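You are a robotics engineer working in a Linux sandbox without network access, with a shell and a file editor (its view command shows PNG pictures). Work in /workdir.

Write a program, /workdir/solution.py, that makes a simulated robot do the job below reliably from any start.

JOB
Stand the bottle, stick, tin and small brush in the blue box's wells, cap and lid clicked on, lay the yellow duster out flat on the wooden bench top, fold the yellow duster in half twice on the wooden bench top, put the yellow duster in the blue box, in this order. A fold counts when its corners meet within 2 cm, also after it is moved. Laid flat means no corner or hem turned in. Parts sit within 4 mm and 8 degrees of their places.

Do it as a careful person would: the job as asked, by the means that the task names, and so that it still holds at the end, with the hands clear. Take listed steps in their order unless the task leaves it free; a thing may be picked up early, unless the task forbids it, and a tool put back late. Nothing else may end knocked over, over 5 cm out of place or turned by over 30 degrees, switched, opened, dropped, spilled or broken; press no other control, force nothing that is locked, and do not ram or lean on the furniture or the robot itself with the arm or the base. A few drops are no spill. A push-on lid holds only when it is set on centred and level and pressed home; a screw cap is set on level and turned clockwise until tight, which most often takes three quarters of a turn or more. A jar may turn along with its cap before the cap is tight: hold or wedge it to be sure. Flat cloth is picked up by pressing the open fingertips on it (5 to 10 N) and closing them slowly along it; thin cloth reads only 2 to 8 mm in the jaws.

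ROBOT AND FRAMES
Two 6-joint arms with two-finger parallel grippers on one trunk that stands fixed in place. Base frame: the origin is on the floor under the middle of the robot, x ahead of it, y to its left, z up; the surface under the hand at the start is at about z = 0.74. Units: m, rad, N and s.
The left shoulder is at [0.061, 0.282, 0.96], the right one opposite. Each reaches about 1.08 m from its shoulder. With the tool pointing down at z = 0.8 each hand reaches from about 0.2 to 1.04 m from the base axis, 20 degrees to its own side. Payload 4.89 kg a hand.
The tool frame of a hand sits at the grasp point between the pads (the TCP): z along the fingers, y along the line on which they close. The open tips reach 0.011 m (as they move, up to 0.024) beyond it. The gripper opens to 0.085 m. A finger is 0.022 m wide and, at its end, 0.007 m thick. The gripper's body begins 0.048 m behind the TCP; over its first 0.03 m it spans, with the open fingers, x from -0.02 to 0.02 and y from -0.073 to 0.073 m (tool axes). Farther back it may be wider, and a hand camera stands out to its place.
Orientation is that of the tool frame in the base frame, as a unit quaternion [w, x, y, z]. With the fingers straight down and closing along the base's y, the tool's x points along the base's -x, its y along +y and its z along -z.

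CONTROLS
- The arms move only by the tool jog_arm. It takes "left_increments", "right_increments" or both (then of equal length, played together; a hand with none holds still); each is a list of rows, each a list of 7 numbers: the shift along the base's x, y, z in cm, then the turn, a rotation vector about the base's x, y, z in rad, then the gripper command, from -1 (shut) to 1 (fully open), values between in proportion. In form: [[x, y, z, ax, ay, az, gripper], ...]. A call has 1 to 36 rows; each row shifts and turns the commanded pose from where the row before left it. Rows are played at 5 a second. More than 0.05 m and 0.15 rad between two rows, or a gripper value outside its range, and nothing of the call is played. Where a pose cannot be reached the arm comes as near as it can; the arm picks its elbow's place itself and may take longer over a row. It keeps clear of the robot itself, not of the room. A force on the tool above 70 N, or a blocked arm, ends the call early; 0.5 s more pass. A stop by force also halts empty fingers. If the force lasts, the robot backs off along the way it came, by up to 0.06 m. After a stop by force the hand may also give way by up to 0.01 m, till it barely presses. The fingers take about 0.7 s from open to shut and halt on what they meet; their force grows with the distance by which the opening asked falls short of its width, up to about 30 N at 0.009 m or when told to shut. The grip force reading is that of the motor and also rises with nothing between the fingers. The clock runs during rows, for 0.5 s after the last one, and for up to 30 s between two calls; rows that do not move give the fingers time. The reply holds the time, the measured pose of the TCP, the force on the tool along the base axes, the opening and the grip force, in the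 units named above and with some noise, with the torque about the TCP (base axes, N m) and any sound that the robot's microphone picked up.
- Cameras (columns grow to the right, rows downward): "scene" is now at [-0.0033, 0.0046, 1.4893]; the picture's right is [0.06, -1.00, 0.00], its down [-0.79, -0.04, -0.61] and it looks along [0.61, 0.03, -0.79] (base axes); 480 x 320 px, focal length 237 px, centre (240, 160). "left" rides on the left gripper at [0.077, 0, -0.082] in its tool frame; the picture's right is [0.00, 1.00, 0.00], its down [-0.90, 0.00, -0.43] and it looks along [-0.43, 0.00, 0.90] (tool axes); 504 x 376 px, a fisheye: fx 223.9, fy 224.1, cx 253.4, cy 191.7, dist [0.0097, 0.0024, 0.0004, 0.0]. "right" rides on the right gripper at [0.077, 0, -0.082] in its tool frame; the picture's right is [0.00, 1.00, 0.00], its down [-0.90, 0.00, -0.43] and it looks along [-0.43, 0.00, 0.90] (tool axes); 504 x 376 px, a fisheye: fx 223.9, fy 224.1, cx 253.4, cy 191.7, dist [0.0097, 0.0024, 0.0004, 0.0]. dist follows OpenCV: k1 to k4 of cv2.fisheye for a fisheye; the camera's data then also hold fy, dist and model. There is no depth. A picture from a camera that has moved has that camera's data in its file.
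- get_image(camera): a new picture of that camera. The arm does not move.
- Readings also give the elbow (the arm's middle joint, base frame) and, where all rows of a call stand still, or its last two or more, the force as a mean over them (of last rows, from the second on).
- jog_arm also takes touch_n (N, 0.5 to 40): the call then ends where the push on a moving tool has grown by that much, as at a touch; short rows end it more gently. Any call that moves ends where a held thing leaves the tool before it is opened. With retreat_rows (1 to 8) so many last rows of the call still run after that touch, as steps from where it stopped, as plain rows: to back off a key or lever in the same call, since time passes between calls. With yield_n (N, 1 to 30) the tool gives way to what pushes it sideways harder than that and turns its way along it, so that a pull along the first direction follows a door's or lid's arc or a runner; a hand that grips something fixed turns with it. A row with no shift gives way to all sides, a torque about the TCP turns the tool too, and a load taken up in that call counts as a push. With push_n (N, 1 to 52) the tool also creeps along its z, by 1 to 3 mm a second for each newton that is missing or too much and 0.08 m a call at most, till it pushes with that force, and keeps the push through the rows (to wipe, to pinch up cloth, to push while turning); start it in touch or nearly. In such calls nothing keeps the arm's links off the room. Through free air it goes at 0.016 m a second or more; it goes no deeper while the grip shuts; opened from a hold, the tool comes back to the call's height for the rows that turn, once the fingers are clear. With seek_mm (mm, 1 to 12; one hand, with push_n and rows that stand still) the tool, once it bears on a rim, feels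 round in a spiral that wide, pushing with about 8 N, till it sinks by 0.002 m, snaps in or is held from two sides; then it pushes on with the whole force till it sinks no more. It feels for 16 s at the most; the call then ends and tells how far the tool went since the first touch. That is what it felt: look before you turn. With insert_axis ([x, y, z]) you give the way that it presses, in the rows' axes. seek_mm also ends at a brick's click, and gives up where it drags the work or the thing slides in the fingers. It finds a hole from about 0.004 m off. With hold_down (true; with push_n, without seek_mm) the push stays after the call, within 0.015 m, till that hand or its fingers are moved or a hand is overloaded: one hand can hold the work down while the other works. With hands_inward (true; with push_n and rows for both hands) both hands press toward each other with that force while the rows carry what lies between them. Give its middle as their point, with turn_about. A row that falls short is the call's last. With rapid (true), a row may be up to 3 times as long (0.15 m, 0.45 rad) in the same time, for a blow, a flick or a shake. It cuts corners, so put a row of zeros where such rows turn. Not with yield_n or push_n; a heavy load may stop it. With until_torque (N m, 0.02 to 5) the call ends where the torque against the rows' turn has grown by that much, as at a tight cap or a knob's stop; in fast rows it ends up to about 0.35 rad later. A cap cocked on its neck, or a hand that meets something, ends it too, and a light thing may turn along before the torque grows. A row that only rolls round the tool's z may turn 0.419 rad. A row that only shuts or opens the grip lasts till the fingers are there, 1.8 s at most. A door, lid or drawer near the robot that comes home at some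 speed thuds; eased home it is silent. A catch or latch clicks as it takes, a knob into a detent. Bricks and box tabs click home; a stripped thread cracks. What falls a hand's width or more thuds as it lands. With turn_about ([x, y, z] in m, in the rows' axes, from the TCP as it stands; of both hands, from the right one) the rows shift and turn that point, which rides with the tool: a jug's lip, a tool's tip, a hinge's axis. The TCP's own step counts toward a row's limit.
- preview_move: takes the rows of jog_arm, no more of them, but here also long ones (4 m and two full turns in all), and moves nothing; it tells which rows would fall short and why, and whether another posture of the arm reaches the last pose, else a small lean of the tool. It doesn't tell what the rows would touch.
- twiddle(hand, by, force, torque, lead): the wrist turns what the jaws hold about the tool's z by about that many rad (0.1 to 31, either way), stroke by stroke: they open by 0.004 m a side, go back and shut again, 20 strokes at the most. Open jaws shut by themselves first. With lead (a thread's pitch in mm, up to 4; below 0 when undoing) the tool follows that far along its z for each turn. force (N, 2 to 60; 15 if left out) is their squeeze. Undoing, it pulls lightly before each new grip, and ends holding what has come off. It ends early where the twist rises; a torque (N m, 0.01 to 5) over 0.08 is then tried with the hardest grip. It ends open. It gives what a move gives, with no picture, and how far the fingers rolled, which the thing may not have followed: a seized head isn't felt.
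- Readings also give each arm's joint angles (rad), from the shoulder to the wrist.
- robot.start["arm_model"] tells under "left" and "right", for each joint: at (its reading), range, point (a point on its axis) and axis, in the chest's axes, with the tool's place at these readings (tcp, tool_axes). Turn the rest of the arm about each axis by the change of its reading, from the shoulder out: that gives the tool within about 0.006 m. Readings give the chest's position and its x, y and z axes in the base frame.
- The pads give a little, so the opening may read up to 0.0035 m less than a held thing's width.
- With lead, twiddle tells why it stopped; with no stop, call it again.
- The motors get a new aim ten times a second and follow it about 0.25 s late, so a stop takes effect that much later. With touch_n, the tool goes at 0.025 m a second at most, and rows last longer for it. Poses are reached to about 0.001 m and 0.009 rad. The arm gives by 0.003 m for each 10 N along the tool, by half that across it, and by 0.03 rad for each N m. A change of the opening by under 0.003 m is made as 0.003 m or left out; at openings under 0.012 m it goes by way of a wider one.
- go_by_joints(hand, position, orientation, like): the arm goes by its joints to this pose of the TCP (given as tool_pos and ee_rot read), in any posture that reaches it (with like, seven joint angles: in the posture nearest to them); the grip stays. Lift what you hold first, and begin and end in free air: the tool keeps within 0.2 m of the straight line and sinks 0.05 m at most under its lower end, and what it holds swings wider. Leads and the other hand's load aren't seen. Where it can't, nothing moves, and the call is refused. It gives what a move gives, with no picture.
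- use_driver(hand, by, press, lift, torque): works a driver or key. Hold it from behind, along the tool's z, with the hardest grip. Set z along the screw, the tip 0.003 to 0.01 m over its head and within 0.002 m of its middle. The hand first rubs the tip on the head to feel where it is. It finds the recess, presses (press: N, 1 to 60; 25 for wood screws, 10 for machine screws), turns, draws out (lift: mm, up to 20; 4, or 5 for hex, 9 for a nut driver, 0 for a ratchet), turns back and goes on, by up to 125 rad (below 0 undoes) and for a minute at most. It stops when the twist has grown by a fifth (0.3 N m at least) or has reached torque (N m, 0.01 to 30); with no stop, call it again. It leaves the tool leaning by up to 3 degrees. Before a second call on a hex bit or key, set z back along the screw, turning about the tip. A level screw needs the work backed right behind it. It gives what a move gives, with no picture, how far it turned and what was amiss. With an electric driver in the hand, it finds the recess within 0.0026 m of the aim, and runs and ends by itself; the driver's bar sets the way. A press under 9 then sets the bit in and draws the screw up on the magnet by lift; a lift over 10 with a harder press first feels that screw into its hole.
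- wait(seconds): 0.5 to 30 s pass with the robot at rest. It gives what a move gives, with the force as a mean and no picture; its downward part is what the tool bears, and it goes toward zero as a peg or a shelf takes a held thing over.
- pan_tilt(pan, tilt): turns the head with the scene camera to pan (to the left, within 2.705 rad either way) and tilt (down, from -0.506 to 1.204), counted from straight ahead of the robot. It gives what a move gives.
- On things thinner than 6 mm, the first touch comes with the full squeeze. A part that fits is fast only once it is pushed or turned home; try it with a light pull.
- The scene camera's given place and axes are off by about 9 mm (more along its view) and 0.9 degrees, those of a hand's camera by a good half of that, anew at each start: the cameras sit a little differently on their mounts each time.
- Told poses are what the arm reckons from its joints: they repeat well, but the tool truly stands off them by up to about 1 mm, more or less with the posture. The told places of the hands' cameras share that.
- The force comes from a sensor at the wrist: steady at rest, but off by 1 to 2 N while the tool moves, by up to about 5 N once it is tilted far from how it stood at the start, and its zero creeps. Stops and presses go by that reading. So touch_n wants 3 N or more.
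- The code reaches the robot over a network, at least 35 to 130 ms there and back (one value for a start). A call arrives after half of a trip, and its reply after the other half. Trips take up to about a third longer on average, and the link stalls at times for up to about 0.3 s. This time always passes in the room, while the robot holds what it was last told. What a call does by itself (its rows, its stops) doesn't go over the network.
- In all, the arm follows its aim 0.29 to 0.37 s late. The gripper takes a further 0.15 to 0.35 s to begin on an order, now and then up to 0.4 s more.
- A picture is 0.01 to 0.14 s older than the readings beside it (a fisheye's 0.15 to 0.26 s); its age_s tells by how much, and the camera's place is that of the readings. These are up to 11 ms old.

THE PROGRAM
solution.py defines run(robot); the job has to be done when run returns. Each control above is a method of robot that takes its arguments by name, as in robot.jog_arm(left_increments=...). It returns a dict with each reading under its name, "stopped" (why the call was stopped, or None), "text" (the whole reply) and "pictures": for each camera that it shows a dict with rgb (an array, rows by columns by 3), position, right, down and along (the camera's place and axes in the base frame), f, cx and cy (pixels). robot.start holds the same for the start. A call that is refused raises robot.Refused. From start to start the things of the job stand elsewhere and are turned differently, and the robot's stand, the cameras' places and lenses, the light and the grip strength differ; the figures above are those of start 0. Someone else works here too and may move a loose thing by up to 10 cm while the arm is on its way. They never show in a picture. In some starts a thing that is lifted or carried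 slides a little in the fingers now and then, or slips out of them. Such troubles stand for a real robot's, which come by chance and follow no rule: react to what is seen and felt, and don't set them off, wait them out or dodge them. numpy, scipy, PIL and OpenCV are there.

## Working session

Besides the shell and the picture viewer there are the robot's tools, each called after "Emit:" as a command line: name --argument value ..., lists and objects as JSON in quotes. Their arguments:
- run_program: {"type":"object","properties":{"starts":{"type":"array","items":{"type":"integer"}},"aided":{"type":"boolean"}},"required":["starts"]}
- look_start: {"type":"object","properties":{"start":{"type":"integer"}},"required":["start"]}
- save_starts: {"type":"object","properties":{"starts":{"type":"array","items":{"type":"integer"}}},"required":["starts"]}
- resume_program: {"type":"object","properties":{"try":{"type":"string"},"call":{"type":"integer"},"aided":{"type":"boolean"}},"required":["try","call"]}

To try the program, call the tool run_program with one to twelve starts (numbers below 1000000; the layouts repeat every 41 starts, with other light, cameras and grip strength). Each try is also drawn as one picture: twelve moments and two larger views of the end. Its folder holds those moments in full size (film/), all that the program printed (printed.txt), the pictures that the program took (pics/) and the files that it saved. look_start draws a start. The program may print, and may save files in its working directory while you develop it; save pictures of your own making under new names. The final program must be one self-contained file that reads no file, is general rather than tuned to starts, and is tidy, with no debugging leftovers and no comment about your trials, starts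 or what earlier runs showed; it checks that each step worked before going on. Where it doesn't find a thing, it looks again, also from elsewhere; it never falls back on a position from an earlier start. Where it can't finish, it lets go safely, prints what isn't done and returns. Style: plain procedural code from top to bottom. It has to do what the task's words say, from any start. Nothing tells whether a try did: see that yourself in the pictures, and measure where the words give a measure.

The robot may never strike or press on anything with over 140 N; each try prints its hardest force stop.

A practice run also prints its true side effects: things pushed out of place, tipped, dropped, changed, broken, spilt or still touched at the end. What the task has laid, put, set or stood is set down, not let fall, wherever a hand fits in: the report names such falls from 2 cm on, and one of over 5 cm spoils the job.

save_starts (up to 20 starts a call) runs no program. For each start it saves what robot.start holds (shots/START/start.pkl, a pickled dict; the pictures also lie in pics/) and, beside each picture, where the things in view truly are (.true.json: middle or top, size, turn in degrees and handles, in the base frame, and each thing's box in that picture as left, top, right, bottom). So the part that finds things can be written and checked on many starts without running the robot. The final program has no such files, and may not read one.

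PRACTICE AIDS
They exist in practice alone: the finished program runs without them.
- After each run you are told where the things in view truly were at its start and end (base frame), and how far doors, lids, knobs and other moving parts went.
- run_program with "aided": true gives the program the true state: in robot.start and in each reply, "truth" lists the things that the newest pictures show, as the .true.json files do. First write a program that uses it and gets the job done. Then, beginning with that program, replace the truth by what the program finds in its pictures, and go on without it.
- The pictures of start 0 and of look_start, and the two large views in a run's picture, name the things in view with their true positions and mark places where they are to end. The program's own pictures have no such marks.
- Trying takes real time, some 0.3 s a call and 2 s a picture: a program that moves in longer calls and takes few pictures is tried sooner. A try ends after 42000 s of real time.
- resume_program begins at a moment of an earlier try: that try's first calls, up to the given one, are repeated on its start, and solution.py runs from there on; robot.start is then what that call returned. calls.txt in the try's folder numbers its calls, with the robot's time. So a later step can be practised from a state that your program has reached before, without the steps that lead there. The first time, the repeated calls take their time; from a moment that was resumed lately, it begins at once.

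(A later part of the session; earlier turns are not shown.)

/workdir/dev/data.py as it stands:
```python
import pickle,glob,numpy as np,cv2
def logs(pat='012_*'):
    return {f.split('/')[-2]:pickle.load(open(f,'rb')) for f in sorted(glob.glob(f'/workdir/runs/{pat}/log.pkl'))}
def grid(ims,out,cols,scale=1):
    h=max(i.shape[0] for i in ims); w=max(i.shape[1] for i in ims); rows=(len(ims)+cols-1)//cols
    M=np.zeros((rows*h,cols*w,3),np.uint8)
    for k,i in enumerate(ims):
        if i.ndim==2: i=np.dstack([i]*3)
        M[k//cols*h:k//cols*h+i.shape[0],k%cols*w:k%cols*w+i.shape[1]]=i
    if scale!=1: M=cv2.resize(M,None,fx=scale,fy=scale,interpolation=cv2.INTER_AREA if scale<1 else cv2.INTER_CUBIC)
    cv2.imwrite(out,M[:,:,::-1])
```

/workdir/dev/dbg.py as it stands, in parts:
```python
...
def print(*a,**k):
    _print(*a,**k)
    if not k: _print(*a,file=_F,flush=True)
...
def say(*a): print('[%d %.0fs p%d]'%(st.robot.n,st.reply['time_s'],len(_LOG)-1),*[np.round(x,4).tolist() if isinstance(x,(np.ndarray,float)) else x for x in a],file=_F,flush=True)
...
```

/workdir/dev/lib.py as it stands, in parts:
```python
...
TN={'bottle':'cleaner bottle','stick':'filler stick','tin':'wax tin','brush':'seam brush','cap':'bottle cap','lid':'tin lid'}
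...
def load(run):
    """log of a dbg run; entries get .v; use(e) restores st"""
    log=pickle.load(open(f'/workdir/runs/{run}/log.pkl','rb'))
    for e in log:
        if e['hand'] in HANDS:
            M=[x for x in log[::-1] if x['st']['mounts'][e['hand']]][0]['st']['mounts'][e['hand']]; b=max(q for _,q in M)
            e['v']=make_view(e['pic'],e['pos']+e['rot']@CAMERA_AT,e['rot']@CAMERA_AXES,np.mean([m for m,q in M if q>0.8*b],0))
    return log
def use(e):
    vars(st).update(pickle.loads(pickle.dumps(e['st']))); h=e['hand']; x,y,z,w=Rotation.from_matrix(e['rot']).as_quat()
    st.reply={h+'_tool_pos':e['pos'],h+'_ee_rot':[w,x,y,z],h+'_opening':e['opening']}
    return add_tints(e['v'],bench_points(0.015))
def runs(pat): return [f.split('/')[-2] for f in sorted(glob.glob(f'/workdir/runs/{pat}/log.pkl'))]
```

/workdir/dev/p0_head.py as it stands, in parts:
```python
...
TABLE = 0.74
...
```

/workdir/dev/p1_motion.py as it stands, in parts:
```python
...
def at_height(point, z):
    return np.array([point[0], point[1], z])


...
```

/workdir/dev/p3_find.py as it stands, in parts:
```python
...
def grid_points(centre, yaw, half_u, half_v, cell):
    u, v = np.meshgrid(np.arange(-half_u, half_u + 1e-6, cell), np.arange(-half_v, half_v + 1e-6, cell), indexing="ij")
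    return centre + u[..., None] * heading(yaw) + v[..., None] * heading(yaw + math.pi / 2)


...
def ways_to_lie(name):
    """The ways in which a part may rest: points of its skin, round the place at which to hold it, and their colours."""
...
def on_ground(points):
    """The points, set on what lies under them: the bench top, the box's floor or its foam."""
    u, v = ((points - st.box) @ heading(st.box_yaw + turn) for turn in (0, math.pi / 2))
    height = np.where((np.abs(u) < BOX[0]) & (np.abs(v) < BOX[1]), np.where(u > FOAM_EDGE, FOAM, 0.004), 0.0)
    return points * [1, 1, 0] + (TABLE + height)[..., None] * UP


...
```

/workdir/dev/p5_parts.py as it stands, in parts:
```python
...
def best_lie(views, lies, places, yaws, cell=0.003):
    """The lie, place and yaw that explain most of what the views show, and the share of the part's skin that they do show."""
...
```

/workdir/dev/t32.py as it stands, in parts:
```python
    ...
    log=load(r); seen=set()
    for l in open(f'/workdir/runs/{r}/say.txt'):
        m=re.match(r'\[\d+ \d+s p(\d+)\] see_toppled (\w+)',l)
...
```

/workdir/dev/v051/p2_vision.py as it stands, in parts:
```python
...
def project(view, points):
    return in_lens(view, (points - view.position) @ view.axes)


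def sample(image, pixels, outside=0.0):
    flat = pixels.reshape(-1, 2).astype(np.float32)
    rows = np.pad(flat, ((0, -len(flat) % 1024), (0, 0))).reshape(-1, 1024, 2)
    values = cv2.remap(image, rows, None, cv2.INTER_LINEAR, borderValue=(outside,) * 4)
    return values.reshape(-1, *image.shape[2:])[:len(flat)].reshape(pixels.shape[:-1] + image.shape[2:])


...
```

Emit:
run_program --starts '[1,2,3,4,5,9,10,18,20,24,27]' --aided true

```text
start 1: the program ran to its end; ended at 468 s after 245 calls; force stops 0; side effects: none; picture: runs/054_start1/film.png
truly, at the start (base frame, m): cleaner bottle middle [0.847, -0.181, 0.79], turned -179.0 degrees; filler stick middle [0.767, -0.067, 0.769], turned 86.0 degrees; wax tin middle [0.643, -0.044, 0.759], turned -47.0 degrees; seam brush middle [0.768, -0.149, 0.757], turned 54.0 degrees; bottle cap middle [0.836, -0.016, 0.753], turned -96.0 degrees; tin lid middle [0.72, -0.106, 0.745], turned -52.0 degrees; yellow duster middle [0.666, 0.069, 0.758], its own corners [[0.689, 0.125, 0.75], [0.762, 0.111, 0.744], [0.594, 0.008, 0.741], [0.57, 0.071, 0.741]], 25% lying open; wooden bench top top [1.064, -0.378, 0.74], turned -45.0 degrees; blue box top [0.471, -0.118, 0.744], turned -45.0 degrees; green tray middle [0.636, -0.396, 0.752], turned -45.0 degrees; care kit box middle [0.499, -0.145, 0.756], turned -45.0 degrees
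truly, at the end (base frame, m): cleaner bottle middle [0.636, -0.168, 0.804], turned 91.0 degrees; filler stick middle [0.599, -0.205, 0.783], turned 161.0 degrees; wax tin middle [0.388, 0.006, 0.759], turned 12.0 degrees; seam brush middle [0.768, -0.149, 0.757], turned 54.0 degrees; bottle cap middle [0.836, -0.016, 0.753], turned -96.0 degrees; tin lid middle [0.72, -0.106, 0.745], turned -52.0 degrees; yellow duster middle [0.666, 0.068, 0.757], its own corners [[0.689, 0.125, 0.75], [0.762, 0.111, 0.744], [0.593, 0.008, 0.741], [0.569, 0.071, 0.741]], 27% lying open; wooden bench top top [1.064, -0.378, 0.74], turned -45.0 degrees; blue box top [0.471, -0.118, 0.744], turned -45.0 degrees; care kit box middle [0.499, -0.145, 0.756], turned -45.0 degrees; green tray middle [0.636, -0.396, 0.752], turned -45.0 degrees
toppled bottle 90; bottle: the bottle was not found
tipped 0; DONE 175 s
toppled tin 90; tin: the tin was not found
tipped 0; DONE 157 s
time cap

start 2: the program ran to its end; ended at 462 s after 249 calls; force stops 0; side effects: none; picture: runs/054_start2/film.png
truly, at the start (base frame, m): cleaner bottle middle [0.597, 0.216, 0.79], turned -53.0 degrees; filler stick middle [0.89, 0.126, 0.769], turned -162.0 degrees; wax tin middle [0.71, 0.031, 0.759], turned -15.0 degrees; seam brush middle [0.829, -0.189, 0.757], turned 104.0 degrees; bottle cap middle [0.617, 0.126, 0.753], turned -45.0 degrees; tin lid middle [0.919, 0.04, 0.745], turned 136.0 degrees; yellow duster middle [0.703, 0.175, 0.758], its own corners [[0.724, 0.231, 0.75], [0.797, 0.217, 0.745], [0.631, 0.114, 0.741], [0.606, 0.177, 0.741]], 26% lying open; wooden bench top top [1.1, -0.272, 0.74], turned -45.0 degrees; blue box top [0.507, -0.012, 0.744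], turned -45.0 degrees; care kit box middle [0.534, -0.039, 0.756], turned -45.0 degrees; green tray middle [0.672, -0.29, 0.752], turned -45.0 degrees
truly, at the end (base frame, m): cleaner bottle middle [0.671, -0.063, 0.804], turned 8.0 degrees; filler stick middle [0.634, -0.099, 0.783], turned -49.0 degrees; wax tin middle [0.596, -0.137, 0.773], turned 75.0 degrees; seam brush middle [0.553, -0.179, 0.771], turned 135.0 degrees; bottle cap middle [0.617, 0.126, 0.753], turned -45.0 degrees; tin lid middle [0.919, 0.04, 0.745], turned 136.0 degrees; yellow duster middle [0.703, 0.175, 0.758], its own corners [[0.724, 0.231, 0.75], [0.797, 0.217, 0.745], [0.631, 0.114, 0.741], [0.606, 0.177, 0.741]], 26% lying open; wooden bench top top [1.1, -0.272, 0.74], turned -45.0 degrees; blue box top [0.507, -0.012, 0.744], turned -45.0 degrees; care kit box middle [0.534, -0.039, 0.756], turned -45.0 degrees; green tray middle [0.672, -0.29, 0.752], turned -45.0 degrees
toppled stick 90; stick: the stick was not found
tipped 0; DONE 139 s
toppled brush 90; brush: the brush was not found
tipped 0; DONE 144 s
time cap

start 3: the program ran to its end; ended at 630 s after 327 calls; force stops 0; side effects: none; picture: runs/054_start3/film.png
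truly, at the start (base frame, m): cleaner bottle middle [0.558, 0.1, 0.79], turned -55.0 degrees; filler stick middle [0.712, -0.04, 0.769], turned -98.0 degrees; wax tin middle [0.833, 0.028, 0.759], turned -64.0 degrees; seam brush middle [0.781, -0.229, 0.757], turned -124.0 degrees; bottle cap middle [0.965, 0.135, 0.753], turned 58.0 degrees; tin lid middle [0.639, 0.192, 0.745], turned 114.0 degrees; yellow duster middle [0.702, 0.104, 0.757], its own corners [[0.724, 0.16, 0.75], [0.797, 0.146, 0.744], [0.629, 0.045, 0.741], [0.605, 0.107, 0.741]], 26% lying open; wooden bench top top [1.1, -0.343, 0.74], turned -45.0 degrees; blue box top [0.507, -0.082, 0.744], turned -45.0 degrees; green tray middle [0.672, -0.36, 0.752], turned -45.0 degrees; care kit box middle [0.534, -0.109, 0.756], turned -45.0 degrees
truly, at the end (base frame, m): cleaner bottle middle [0.671, -0.134, 0.804], turned 45.0 degrees; filler stick middle [0.635, -0.169, 0.783], turned -23.0 degrees; wax tin middle [0.597, -0.208, 0.773], turned -4.0 degrees; seam brush middle [0.553, -0.251, 0.771], turned -45.0 degrees; bottle cap middle [0.965, 0.135, 0.753], turned 58.0 degrees; tin lid middle [0.639, 0.192, 0.745], turned 114.0 degrees; yellow duster middle [0.702, 0.104, 0.757], its own corners [[0.724, 0.16, 0.75], [0.797, 0.146, 0.744], [0.629, 0.045, 0.741], [0.605, 0.107, 0.741]], 26% lying open; wooden bench top top [1.1, -0.343, 0.74], turned -45.0 degrees; blue box top [0.507, -0.082, 0.744], turned -45.0 degrees; green tray middle [0.672, -0.36, 0.752], turned -45.0 degrees; care kit box middle [0.534, -0.11, 0.756], turned -45.0 degrees
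toppled bottle 90; bottle: the bottle was not found
  [55] STOP stopped in row 1 (right hand): the held thing left the tool; the commanded pose is now the
tipped 0; DONE 173 s
toppled brush 180; brush: the brush was not found
tipped 90; tipped 0; DONE 211 s
time cap

start 4: the program ran to its end; ended at 516 s after 268 calls; force stops 0; side effects: none; picture: runs/054_start4/film.png
truly, at the start (base frame, m): cleaner bottle middle [0.562, 0.174, 0.79], turned -44.0 degrees; filler stick middle [0.771, 0.162, 0.769], turned -78.0 degrees; wax tin middle [0.66, -0.057, 0.759], turned -59.0 degrees; seam brush middle [0.767, -0.19, 0.757], turned -113.0 degrees; bottle cap middle [0.545, 0.051, 0.753], turned -48.0 degrees; tin lid middle [0.84, -0.129, 0.745], turned -79.0 degrees; yellow duster middle [0.632, 0.104, 0.758], its own corners [[0.654, 0.16, 0.75], [0.726, 0.146, 0.744], [0.56, 0.044, 0.744], [0.535, 0.107, 0.741]], 26% lying open; wooden bench top top [1.029, -0.343, 0.74], turned -45.0 degrees; blue box top [0.436, -0.082, 0.744], turned -45.0 degrees; green tray middle [0.601, -0.361, 0.752], turned -45.0 degrees; care kit box middle [0.463, -0.11, 0.756], turned -45.0 degrees
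truly, at the end (base frame, m): cleaner bottle middle [0.601, -0.132, 0.804], turned 16.0 degrees; filler stick middle [0.563, -0.169, 0.783], turned -3.0 degrees; wax tin middle [0.525, -0.208, 0.773], turned -179.0 degrees; seam brush middle [0.767, -0.19, 0.757], turned -113.0 degrees; bottle cap middle [0.545, 0.051, 0.753], turned -48.0 degrees; tin lid middle [0.84, -0.129, 0.745], turned -79.0 degrees; yellow duster middle [0.632, 0.104, 0.758], its own corners [[0.654, 0.16, 0.75], [0.726, 0.146, 0.744], [0.56, 0.044, 0.744], [0.535, 0.107, 0.741]], 26% lying open; wooden bench top top [1.029, -0.343, 0.74], turned -45.0 degrees; blue box top [0.436, -0.082, 0.744], turned -45.0 degrees; care kit box middle [0.463, -0.11, 0.756], turned -45.0 degrees; green tray middle [0.601, -0.361, 0.752], turned -45.0 degrees
toppled stick 90; stick: the stick was not found
tipped 0; DONE 138 s
toppled tin 90; tin: the tin was not found
tipped 0; DONE 174 s
time cap

start 5: the program ran to its end; ended at 883 s after 480 calls; force stops 0; side effects: none; picture: runs/054_start5/film.png
truly, at the start (base frame, m): cleaner bottle middle [0.88, 0.007, 0.79], turned -112.0 degrees; filler stick middle [0.581, 0.223, 0.769], turned 16.0 degrees; wax tin middle [0.64, 0.021, 0.759], turned -37.0 degrees; seam brush middle [0.816, 0.138, 0.757], turned 113.0 degrees; bottle cap middle [0.761, -0.177, 0.753], turned -145.0 degrees; tin lid middle [0.819, -0.069, 0.745], turned -42.0 degrees; yellow duster middle [0.666, 0.14, 0.758], its own corners [[0.689, 0.196, 0.75], [0.762, 0.182, 0.744], [0.594, 0.081, 0.741], [0.569, 0.142, 0.741]], 26% lying open; wooden bench top top [1.064, -0.307, 0.74], turned -45.0 degrees; blue box top [0.471, -0.047, 0.744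], turned -45.0 degrees; green tray middle [0.636, -0.325, 0.752], turned -45.0 degrees; care kit box middle [0.499, -0.074, 0.756], turned -45.0 degrees
truly, at the end (base frame, m): cleaner bottle middle [0.636, -0.097, 0.804], turned -52.0 degrees; filler stick middle [0.599, -0.134, 0.783], turned 70.0 degrees; wax tin middle [0.561, -0.172, 0.773], turned -38.0 degrees; seam brush middle [0.518, -0.216, 0.771], turned 135.0 degrees; bottle cap middle [0.636, -0.097, 0.846], turned -169.0 degrees; tin lid middle [0.819, -0.069, 0.745], turned -42.0 degrees; yellow duster middle [0.666, 0.139, 0.757], its own corners [[0.689, 0.196, 0.75], [0.762, 0.182, 0.744], [0.593, 0.081, 0.741], [0.569, 0.142, 0.741]], 27% lying open; wooden bench top top [1.064, -0.307, 0.74], turned -45.0 degrees; blue box top [0.471, -0.047, 0.744], turned -45.0 degrees; care kit box middle [0.499, -0.074, 0.756], turned -45.0 degrees; green tray middle [0.636, -0.325, 0.752], turned -45.0 degrees
  [52] STOP stopped in row 7 (left hand): the held thing left the tool; the commanded pose is now the 
stick: it slipped out of the fingers
tipped 0; toppled tin 90; tin: the tin was not found
tin: the part is not in the right hand
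tipped 0;   [234] STOP stopped in row 6 (left hand): the held thing left the tool; the commanded pose is now the 
tin: it slipped out of the fingers
DONE 265 s
toppled cap 90; cap: the cap was not found
tipped 179; tipped 90; tipped 0; DONE 285 s
time cap

start 9: the program ran to its end; ended at 644 s after 361 calls; force stops 0; side effects: none; picture: runs/054_start9/film.png
truly, at the start (base frame, m): cleaner bottle middle [0.9, 0.081, 0.79], turned -63.0 degrees; filler stick middle [0.87, -0.057, 0.769], turned -127.0 degrees; wax tin middle [0.685, 0.04, 0.759], turned -34.0 degrees; seam brush middle [0.798, 0.157, 0.757], turned 163.0 degrees; bottle cap middle [0.991, 0.019, 0.753], turned -41.0 degrees; tin lid middle [0.784, -0.092, 0.745], turned 55.0 degrees; yellow duster middle [0.702, 0.175, 0.757], its own corners [[0.724, 0.231, 0.75], [0.797, 0.217, 0.744], [0.629, 0.116, 0.741], [0.605, 0.178, 0.741]], 26% lying open; wooden bench top top [1.1, -0.272, 0.74], turned -45.0 degrees; blue box top [0.507, -0.012, 0.744], turned -45.0 degrees; green tray middle [0.672, -0.29, 0.752], turned -45.0 degrees; care kit box middle [0.534, -0.039, 0.756], turned -45.0 degrees
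truly, at the end (base frame, m): cleaner bottle middle [0.672, -0.061, 0.804], turned -12.0 degrees; filler stick middle [0.635, -0.097, 0.783], turned -97.0 degrees; wax tin middle [0.595, -0.138, 0.773], turned 86.0 degrees; seam brush middle [0.554, -0.18, 0.771], turned 135.0 degrees; bottle cap middle [0.672, -0.061, 0.846], turned 76.0 degrees; tin lid middle [0.784, -0.092, 0.745], turned 55.0 degrees; yellow duster middle [0.702, 0.175, 0.757], its own corners [[0.724, 0.231, 0.75], [0.797, 0.217, 0.744], [0.629, 0.116, 0.741], [0.605, 0.178, 0.741]], 26% lying open; wooden bench top top [1.1, -0.272, 0.74], turned -45.0 degrees; blue box top [0.507, -0.012, 0.744], turned -45.0 degrees; care kit box middle [0.534, -0.039, 0.756], turned -45.0 degrees; green tray middle [0.672, -0.29, 0.752], turned -45.0 degrees
toppled bottle 90; bottle: the bottle was not found
  [53] STOP stopped in row 1 (left hand): the held thing left the tool; the commanded pose is now the 
tipped 0; DONE 173 s
toppled cap 90; cap: the cap was not found
tipped 90; tipped 0; DONE 197 s
time cap

start 10: the program ran to its end; ended at 704 s after 374 calls; force stops 0; side effects: none; picture: runs/054_start10/film.png
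truly, at the start (base frame, m): cleaner bottle middle [0.548, 0.176, 0.79], turned -42.0 degrees; filler stick middle [0.755, -0.18, 0.769], turned -65.0 degrees; wax tin middle [0.709, 0.051, 0.759], turned -56.0 degrees; seam brush middle [1.03, 0.12, 0.757], turned -90.0 degrees; bottle cap middle [0.687, 0.3, 0.753], turned -42.0 degrees; tin lid middle [0.859, -0.028, 0.745], turned 31.0 degrees; yellow duster middle [0.702, 0.175, 0.757], its own corners [[0.724, 0.231, 0.75], [0.797, 0.217, 0.744], [0.629, 0.116, 0.741], [0.605, 0.178, 0.741]], 26% lying open; wooden bench top top [1.1, -0.272, 0.74], turned -45.0 degrees; blue box top [0.507, -0.012, 0.744], turned -45.0 degrees; care kit box middle [0.534, -0.039, 0.756], turned -45.0 degrees; green tray middle [0.672, -0.29, 0.752], turned -45.0 degrees
truly, at the end (base frame, m): cleaner bottle middle [0.671, -0.063, 0.804], turned 13.0 degrees; filler stick middle [0.635, -0.099, 0.783], turned -123.0 degrees; wax tin middle [0.595, -0.137, 0.773], turned 49.0 degrees; seam brush middle [1.015, 0.132, 0.753], turned 47.0 degrees; bottle cap middle [0.687, 0.3, 0.753], turned -42.0 degrees; tin lid middle [0.859, -0.028, 0.745], turned 31.0 degrees; yellow duster middle [0.702, 0.175, 0.757], its own corners [[0.724, 0.231, 0.75], [0.797, 0.217, 0.744], [0.629, 0.116, 0.741], [0.605, 0.178, 0.741]], 26% lying open; wooden bench top top [1.1, -0.272, 0.74], turned -45.0 degrees; blue box top [0.506, -0.012, 0.744], turned -45.0 degrees; care kit box middle [0.533, -0.039, 0.756], turned -45.0 degrees; green tray middle [0.672, -0.29, 0.752], turned -45.0 degrees
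  [54] STOP stopped in row 5 (right hand): the held thing left the tool; the commanded pose is now the
stick: it slipped out of the fingers
tipped 90; tipped 0; toppled brush 90; brush: the brush was not found
brush: the part is not in the left hand
brush: the part is not in the left hand
brush: the brush is not where it was
brush: the part is not in the left hand
FAILED brush
time cap

start 18: the program ran to its end; ended at 538 s after 266 calls; force stops 0; side effects: none; picture: runs/054_start18/film.png
truly, at the start (base frame, m): cleaner bottle middle [0.601, 0.134, 0.79], turned -35.0 degrees; filler stick middle [0.926, -0.094, 0.769], turned -58.0 degrees; wax tin middle [0.827, -0.173, 0.759], turned 163.0 degrees; seam brush middle [0.911, 0.081, 0.757], turned 27.0 degrees; bottle cap middle [0.652, 0.091, 0.753], turned -45.0 degrees; tin lid middle [0.74, 0.013, 0.745], turned -54.0 degrees; yellow duster middle [0.738, 0.14, 0.758], its own corners [[0.76, 0.196, 0.75], [0.832, 0.182, 0.745], [0.666, 0.078, 0.741], [0.641, 0.142, 0.741]], 26% lying open; wooden bench top top [1.135, -0.307, 0.74], turned -45.0 degrees; blue box top [0.542, -0.047, 0.744], turned -45.0 degrees; green tray middle [0.707, -0.325, 0.752], turned -45.0 degrees; care kit box middle [0.569, -0.074, 0.756], turned -45.0 degrees
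truly, at the end (base frame, m): cleaner bottle middle [0.71, -0.099, 0.804], turned -29.0 degrees; filler stick middle [0.674, -0.134, 0.783], turned -30.0 degrees; wax tin middle [0.633, -0.171, 0.773], turned -34.0 degrees; seam brush middle [0.911, 0.081, 0.757], turned 27.0 degrees; bottle cap middle [0.652, 0.091, 0.753], turned -45.0 degrees; tin lid middle [0.74, 0.013, 0.745], turned -54.0 degrees; yellow duster middle [0.738, 0.14, 0.758], its own corners [[0.76, 0.196, 0.75], [0.832, 0.182, 0.745], [0.666, 0.078, 0.741], [0.641, 0.142, 0.741]], 26% lying open; wooden bench top top [1.135, -0.307, 0.74], turned -45.0 degrees; blue box top [0.547, -0.046, 0.744], turned -46.0 degrees; care kit box middle [0.574, -0.073, 0.756], turned -46.0 degrees; green tray middle [0.707, -0.325, 0.752], turned -45.0 degrees
toppled bottle 90; bottle: the bottle was not found
tipped 0; DONE 153 s
toppled tin 90; tin: the tin was not found
  [176] STOP stopped in row 4 (left hand): the held thing left the tool; the commanded pose is now the 
tin: it slipped out of the fingers
tipped 0; DONE 256 s
time cap

start 20: the program ran to its end; ended at 490 s after 253 calls; force stops 0; side effects: none; picture: runs/054_start20/film.png
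truly, at the start (base frame, m): cleaner bottle middle [0.653, 0.211, 0.79], turned 153.0 degrees; filler stick middle [0.992, 0.058, 0.769], turned 97.0 degrees; wax tin middle [0.666, -0.007, 0.759], turned -60.0 degrees; seam brush middle [0.961, -0.141, 0.757], turned -65.0 degrees; bottle cap middle [0.754, -0.246, 0.753], turned -10.0 degrees; tin lid middle [0.912, 0.062, 0.745], turned 38.0 degrees; yellow duster middle [0.702, 0.105, 0.758], its own corners [[0.724, 0.16, 0.75], [0.797, 0.146, 0.744], [0.628, 0.046, 0.741], [0.605, 0.107, 0.741]], 25% lying open; wooden bench top top [1.1, -0.343, 0.74], turned -45.0 degrees; blue box top [0.507, -0.082, 0.744], turned -45.0 degrees; green tray middle [0.672, -0.36, 0.752], turned -45.0 degrees; care kit box middle [0.534, -0.109, 0.756], turned -45.0 degrees
truly, at the end (base frame, m): cleaner bottle middle [0.671, -0.134, 0.804], turned -167.0 degrees; filler stick middle [1.067, 0.135, 0.75], turned 124.0 degrees; wax tin middle [0.666, -0.007, 0.759], turned -60.0 degrees; seam brush middle [0.961, -0.141, 0.757], turned -65.0 degrees; bottle cap middle [0.754, -0.246, 0.753], turned -10.0 degrees; tin lid middle [0.912, 0.062, 0.745], turned 38.0 degrees; yellow duster middle [0.702, 0.105, 0.758], its own corners [[0.724, 0.16, 0.75], [0.797, 0.146, 0.744], [0.628, 0.046, 0.741], [0.605, 0.107, 0.741]], 25% lying open; wooden bench top top [1.1, -0.343, 0.74], turned -45.0 degrees; blue box top [0.507, -0.082, 0.744], turned -45.0 degrees; green tray middle [0.672, -0.36, 0.752], turned -45.0 degrees
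  [26] STOP stopped in row 1 (left hand): the held thing left the tool; the commanded pose is now the 
toppled stick 90; stick: the stick was not found
tipped 0; tipped 90; tipped 0; tipped 90; stick: the stick does not stand
tipped 0;   [251] STOP stopped in row 8 (left hand): the held thing left the tool; the commanded pose is now the 
stick: it slipped out of the fingers
FAILED stick
time cap

start 24: the program ran to its end; ended at 359 s after 203 calls; force stops 0; side effects: none; picture: runs/054_start24/film.png
truly, at the start (base frame, m): cleaner bottle middle [0.546, 0.181, 0.79], turned 60.0 degrees; filler stick middle [0.749, 0.013, 0.769], turned -133.0 degrees; wax tin middle [0.887, -0.139, 0.759], turned 30.0 degrees; seam brush middle [0.738, -0.086, 0.757], turned -140.0 degrees; bottle cap middle [0.539, 0.046, 0.753], turned -43.0 degrees; tin lid middle [0.687, -0.034, 0.745], turned -33.0 degrees; yellow duster middle [0.631, 0.104, 0.758], its own corners [[0.654, 0.16, 0.75], [0.726, 0.146, 0.744], [0.56, 0.044, 0.741], [0.534, 0.106, 0.741]], 27% lying open; wooden bench top top [1.029, -0.343, 0.74], turned -45.0 degrees; blue box top [0.436, -0.082, 0.744], turned -45.0 degrees; green tray middle [0.601, -0.361, 0.752], turned -45.0 degrees; care kit box middle [0.463, -0.11, 0.756], turned -45.0 degrees
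truly, at the end (base frame, m): cleaner bottle middle [0.599, -0.133, 0.804], turned 128.0 degrees; filler stick middle [0.564, -0.17, 0.783], turned -73.0 degrees; wax tin middle [0.887, -0.139, 0.759], turned 30.0 degrees; seam brush middle [0.738, -0.086, 0.757], turned -140.0 degrees; bottle cap middle [0.539, 0.046, 0.753], turned -43.0 degrees; tin lid middle [0.687, -0.034, 0.745], turned -33.0 degrees; yellow duster middle [0.631, 0.104, 0.758], its own corners [[0.654, 0.16, 0.75], [0.726, 0.146, 0.744], [0.56, 0.044, 0.741], [0.534, 0.106, 0.741]], 27% lying open; wooden bench top top [1.029, -0.343, 0.74], turned -45.0 degrees; blue box top [0.436, -0.082, 0.744], turned -45.0 degrees; care kit box middle [0.463, -0.11, 0.756], turned -45.0 degrees; green tray middle [0.601, -0.361, 0.752], turned -45.0 degrees
toppled bottle 90; bottle: the bottle was not found
  [57] STOP stopped in row 1 (left hand): the held thing left the tool; the commanded pose is now the 
tipped 0; DONE 148 s
toppled stick 90; stick: the stick was not found
tipped 0; DONE 120 s
time cap

start 27: the program ran to its end; ended at 478 s after 261 calls; force stops 0; side effects: none; picture: runs/054_start27/film.png
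truly, at the start (base frame, m): cleaner bottle middle [0.552, 0.183, 0.79], turned -45.0 degrees; filler stick middle [0.783, -0.085, 0.769], turned 5.0 degrees; wax tin middle [0.888, 0.131, 0.759], turned -74.0 degrees; seam brush middle [0.89, -0.04, 0.757], turned 79.0 degrees; bottle cap middle [0.599, 0.234, 0.753], turned -142.0 degrees; tin lid middle [0.823, 0.041, 0.745], turned -63.0 degrees; yellow duster middle [0.702, 0.174, 0.757], its own corners [[0.724, 0.231, 0.75], [0.797, 0.217, 0.744], [0.629, 0.116, 0.741], [0.605, 0.178, 0.741]], 27% lying open; wooden bench top top [1.1, -0.272, 0.74], turned -45.0 degrees; blue box top [0.507, -0.012, 0.744], turned -45.0 degrees; green tray middle [0.672, -0.29, 0.752], turned -45.0 degrees; care kit box middle [0.534, -0.039, 0.756], turned -45.0 degrees
truly, at the end (base frame, m): cleaner bottle middle [0.671, -0.062, 0.804], turned 15.0 degrees; filler stick middle [0.634, -0.098, 0.783], turned 95.0 degrees; wax tin middle [0.596, -0.137, 0.773], turned 62.0 degrees; seam brush middle [0.552, -0.179, 0.771], turned 135.0 degrees; bottle cap middle [0.599, 0.234, 0.753], turned -142.0 degrees; tin lid middle [0.823, 0.041, 0.745], turned -63.0 degrees; yellow duster middle [0.702, 0.174, 0.757], its own corners [[0.724, 0.231, 0.75], [0.797, 0.217, 0.744], [0.629, 0.116, 0.741], [0.605, 0.178, 0.741]], 26% lying open; wooden bench top top [1.1, -0.272, 0.74], turned -45.0 degrees; blue box top [0.507, -0.012, 0.744], turned -45.0 degrees; care kit box middle [0.534, -0.039, 0.756], turned -45.0 degrees; green tray middle [0.672, -0.29, 0.752], turned -45.0 degrees
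toppled tin 90; tin: the tin was not found
tipped 0; DONE 174 s
toppled brush 90; brush: the brush was not found
tipped 0; DONE 146 s
time cap
```

```bash
cd /workdir/dev; for s in 1 10 20; do echo == $s; grep -v '^ ' ../runs/054_start$s/say.txt | cut -c1-130 | tail -22; done; cat show.py
```

```text
== 1
start 1 variant bottle tin
bottle: the bottle was not found
[50 108s p10] see_lie bottle False 46 38 38 [-0.0, -3.7] 102 0.5922 true -167.0 90
[86 189s p16] see_lie bottle True 19 38 99 [-241.7, -285.6] 21 0.1539 true 46.0 0
[89 193s p17] see_lie bottle False 46 38 38 [-286.2, -295.7] 225 0.2968 true 46.0 0
[92 197s p18] see_lie bottle True 19 38 99 [-275.7, -251.8] 201 0.1543 true 46.0 0
DONE 175 s
tin: the tin was not found
[184 352s p33] see_lie tin False 21 48 48 [-3.4, 1.7] 195 0.5169 true -76.0 90
[217 424s p39] see_lie tin False 21 48 48 [249.1, 23.8] 144 0.2207 true 98.0 0
DONE 157 s
time cap
== 10
[234 399s p41] see_lie brush False 14 55 33 [-401.4, -205.3] 144 0.318 true 47.0 90
[237 403s p42] see_lie brush False 14 55 33 [-396.6, -203.4] 138 0.4444 true 47.0 90
[242 419s p42] dev the part is not in the left hand
brush: the brush was not found
[265 463s p49] see_lie brush False 24 55 27 [-9.0, -4.7] 144 0.3021 true 47.0 90
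[269 475s p50] see_lie brush False 14 55 33 [-396.6, -202.4] 318 0.4395 true 47.0 90
[273 485s p51] see_lie brush False 24 27 55 [-397.3, -53.8] 42 0.1571 true 47.0 90
brush: the part is not in the left hand
[298 534s p56] see_lie brush False 24 55 27 [-9.8, -4.5] 144 0.3036 true 47.0 90
[302 545s p57] see_lie brush False 14 55 33 [-475.3, -297.2] 144 0.3376 true 47.0 90
[305 550s p58] see_lie brush False 14 55 33 [-396.6, -202.4] 318 0.4317 true 47.0 90
brush: the part is not in the left hand
[331 605s p63] see_lie brush False 24 55 27 [-10.0, -4.7] 144 0.299 true 47.0 90
[335 616s p64] see_lie brush False 14 55 33 [-402.4, -208.3] 144 0.3165 true 47.0 90
[338 621s p65] see_lie brush False 14 55 33 [-370.4, -182.6] 135 0.3131 true 47.0 90
brush: the brush is not where it was
[360 669s p71] see_lie brush False 24 55 27 [-9.0, -3.7] 144 0.3105 true 47.0 90
[364 680s p72] see_lie brush False 14 55 33 [-395.6, -200.4] 141 0.4451 true 47.0 90
[367 685s p73] see_lie brush False 14 55 33 [-350.2, -169.3] 129 0.3693 true 47.0 90
brush: the part is not in the left hand
FAILED brush
time cap
== 20
start 20 variant stick cap
stick: the stick was not found
[84 148s p14] see_lie stick False 34 21 21 [-2.2, -3.1] 237 0.616 true -31.0 90
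[116 214s p20] see_lie stick False 34 21 21 [21.1, -10.9] 153 0.5034 true 60.0 0
[146 276s p26] see_lie stick False 34 21 21 [-2.6, 4.9] 114 0.6026 true -158.0 90
[178 341s p32] see_lie stick False 34 21 21 [21.1, -10.4] 156 0.469 true 56.0 0
stick: the stick does not stand
[210 404s p37] see_lie stick False 34 21 21 [-1.9, 4.6] 114 0.5931 true -156.0 90
[245 472s p43] see_lie stick False 34 21 21 [18.6, -8.0] 156 0.4362 true 100.0 0
stick: it slipped out of the fingers
FAILED stick
time cap
# show.py [-n cols] [-s size] run:idx,idx ... : hand pictures rectified on the bench (raw with r suffix), scene pictures cropped
from lib import *
a=sys.argv[1:]; N=6; S=200; U,V,H=0.17,0.5,0.24
while a[0][0]=='-':
    if a[0]=='-n': N=int(a[1])
    if a[0]=='-s': S=int(a[1])
    if a[0]=='-c': U,V,H=map(float,a[1].split(','))
    a=a[2:]
ims=[]
for x in a:
    r,idx=x.split(':'); r=r.replace('s','_start'); log=load(r)
    for i in idx.split(','):
        e=log[int(i.rstrip('r'))]; cell=2*H/S
        if e['hand'] in HANDS and i[-1]!='r':
            v=use(e); pts=grid_points(on_bench(U,V,TABLE+0.002),st.bench_yaw,H,H,cell/2)
            im=cv2.resize(np.clip(sample(v.rgb,project(v,pts)),0,255).astype(np.uint8),(S,S),interpolation=cv2.INTER_AREA)
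            for c in e['truth']['yellow duster']['own_corners']:
                u,w=bench_uv(np.array(c)); cv2.circle(im,(int((w-V+H)/cell),int((u-U+H)/cell)),2,(0,0,255),-1)
            im=np.ascontiguousarray(im[::-1,::-1])
        elif e['hand'] in HANDS: im=cv2.resize(np.ascontiguousarray(e['pic']['rgb'][30:300,117:387]),(S,S),interpolation=cv2.INTER_AREA)
        else: im=cv2.resize(np.ascontiguousarray(e['pic']['rgb'][10:190,100:280]),(S,S),interpolation=cv2.INTER_CUBIC)
        cv2.putText(im,'%s:%s'%(r[9:],i),(2,12),0,0.42,(255,255,255)); ims.append(im)
while len(ims)%N and len(ims)>N: ims.append(ims[0]*0)
cv2.imwrite('/tmp/m.png',np.vstack([np.hstack(ims[k:k+N]) for k in range(0,len(ims),N)])[...,::-1])
```

```bash
cd /workdir/dev; rm -f /tmp/m.png; python3 - <<'EOF'
import pickle
log=pickle.load(open('/workdir/runs/054_start1/log.pkl','rb'))
for i in range(33,len(log)): print(i,log[i]['tag'][:30],log[i]['truth']['wax tin']['centre'],end=' | ')
EOF
python3 show.py -n 4 -s 270 054s1:39r,41r,42r,43r 054s10:49r,50r 054s20:20r,43r
```

```text
33 look_at/see_lie/g [0.501, -0.115, 0.768] | 34 _tilt/tip_up/find_again/find_a [0.501, -0.144, 0.763] | 35 look_round/survey/find_again [0.501, -0.144, 0.763] | 36 look_round/survey/find_again [0.501, -0.144, 0.763] | 37 look_round/survey/find_again [0.501, -0.144, 0.763] | 38 look_round/survey/find_again [0.501, -0.144, 0.763] | 39 look_at/see_lie/g [0.501, -0.144, 0.763] | 40 take/pack_part/pack_part [0.501, -0.144, 0.763] | 41 take/pack_part/pack_part [0.501, -0.144, 0.763] | 42 set_in/pack_part/pack_part [0.345, -0.025, 0.884] | 43 check_seated/pack_part/pack_pa [0.388, 0.006, 0.759] | 
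```

View /tmp/m.png

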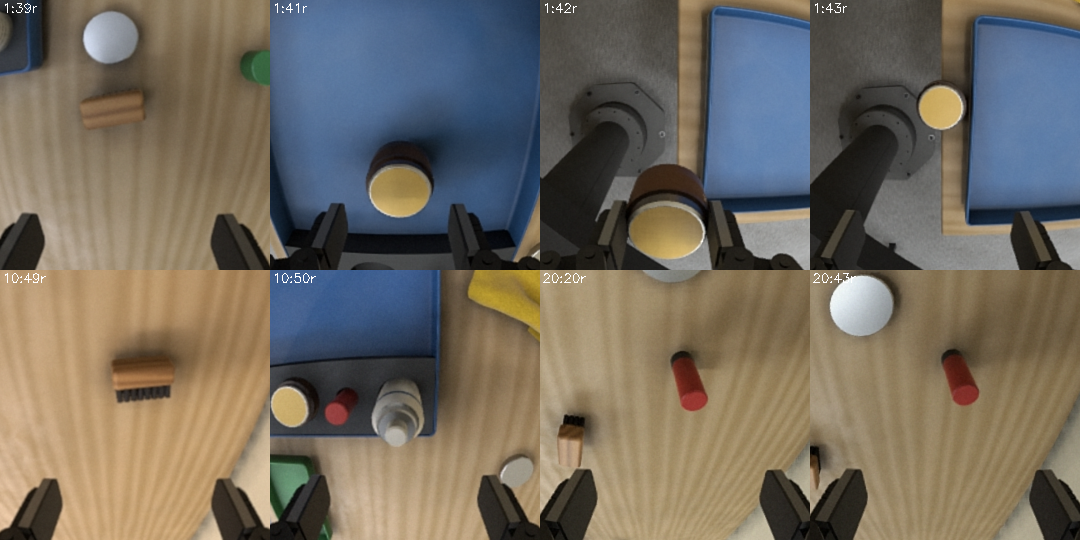

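```bash
cd /workdir/dev; cat > t36.py <<'EOF'
from lib import *
import re,time
yaws=np.arange(24)*math.pi/12
for r in runs('054*')[int(sys.argv[1])::2]:
    log=load(r); out=[]
    for l in open(f'/workdir/runs/{r}/say.txt'):
        m=re.match(r'\[\d+ \d+s p(\d+)\] see_lie (\w+) \w+ \d+ \d+ \d+ \[(\S+), (\S+)\]',l)
        if not m or math.hypot(float(m[3]),float(m[4]))>40: continue
        i,n=int(m[1]),m[2]; j=i
        while 'look_round' not in log[j]['tag']: j-=1
        sv=[]
        while 'look_round' in log[j]['tag'] and len(sv)<4: sv.insert(0,log[j]); j-=1
        V=[use(e) for e in sv]; v=use(log[i]); t=log[i]['truth'][TN[n]]; c=np.array(t['centre']); lies=ways_to_lie(n)
        G=on_ground(grid_points(at_height(c,TABLE),0,0.03,0.03,0.003)); s='%s%d'%(n[:2],round(t['tilt']/90))
        seeing=[w for w in V if np.isfinite(sample(w.tint,project(w,c),np.nan)).all()]
        for W in ([v],[v]+seeing):
            lie,p,y,sc=best_lie(W,lies,G,yaws); k=[q is lie for q in lies].index(True); s+=' %d%s%.2f'%(k,'=' if min(k,1+(k==2))==round(t['tilt']/90) else '!',sc)
        out.append(s)
    print(r[9:],' | '.join(out),flush=True)
EOF
(python3 t36.py 0 > /tmp/oa.txt 2>&1 &); python3 t36.py 1; sleep 20; cat /tmp/oa.txt
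```

```text
10 st1 1=0.66 1=0.56 | st1 1=0.65 1=0.57 | st0 0=0.60 0=0.38 | br1 2!0.29 1=0.39 | br1 2!0.29 1=0.39 | br1 2!0.30 1=0.38 | br1 1=0.29 1=0.40 | br1 1=0.30 1=0.39
2 st1 1=0.64 1=0.61 | st0 0=0.60 0=0.50 | br1 1=0.64 1=0.44 | br0 0=0.63 0=0.36
24 bo1 1=0.60 1=0.64 | bo0 0=0.50 0=0.63 | st1 1=0.63 1=0.60 | st0 0=0.61 0=0.47
3 bo1 1=0.67 1=0.63 | bo0 0=0.63 0=0.59 | br1 1=0.62 1=0.43 | br2 2=0.50 2=0.42 | br1 1=0.64 1=0.54 | br0 0=0.63 0=0.36
5 st1 1=0.63 1=0.62 | st0 0=0.52 0=0.20 | ti1 1=0.51 1=0.45 | ti1 1=0.49 1=0.32 | ca1 1=0.60 1=0.57 | ca2 2=0.63 2=0.44 | ca1 1=0.69 1=0.58 | ca0 0=0.69 0=0.52
1 bo1 1=0.57 1=0.47 | ti1 1=0.51 1=0.35
18 bo1 1=0.67 1=0.64 | bo0 0=0.66 0=0.61 | ti1 1=0.49 1=0.31 | ti1 1=0.57 1=0.30 | ti0 0=0.40 0=0.35
20 st1 1=0.61 1=0.58 | st0 1!0.49 0=0.47 | st1 1=0.57 1=0.55 | st0 1!0.45 0=0.47 | st1 1=0.56 1=0.57 | st0 1!0.42 0=0.47
27 ti1 1=0.41 1=0.41 | ti0 0=0.42 0=0.42 | br1 1=0.57 1=0.42 | br0 0=0.57 0=0.40
4 st1 1=0.63 1=0.59 | st0 0=0.58 0=0.52 | ti1 1=0.45 1=0.38 | ti1 1=0.47 1=0.46 | ti0 0=0.44 0=0.37
9 bo1 1=0.58 1=0.59 | ca1 1=0.64 1=0.59 | ca1 1=0.55 1=0.57 | ca1 1=0.57 1=0.57 | ca0 0=0.67 0=0.60
```

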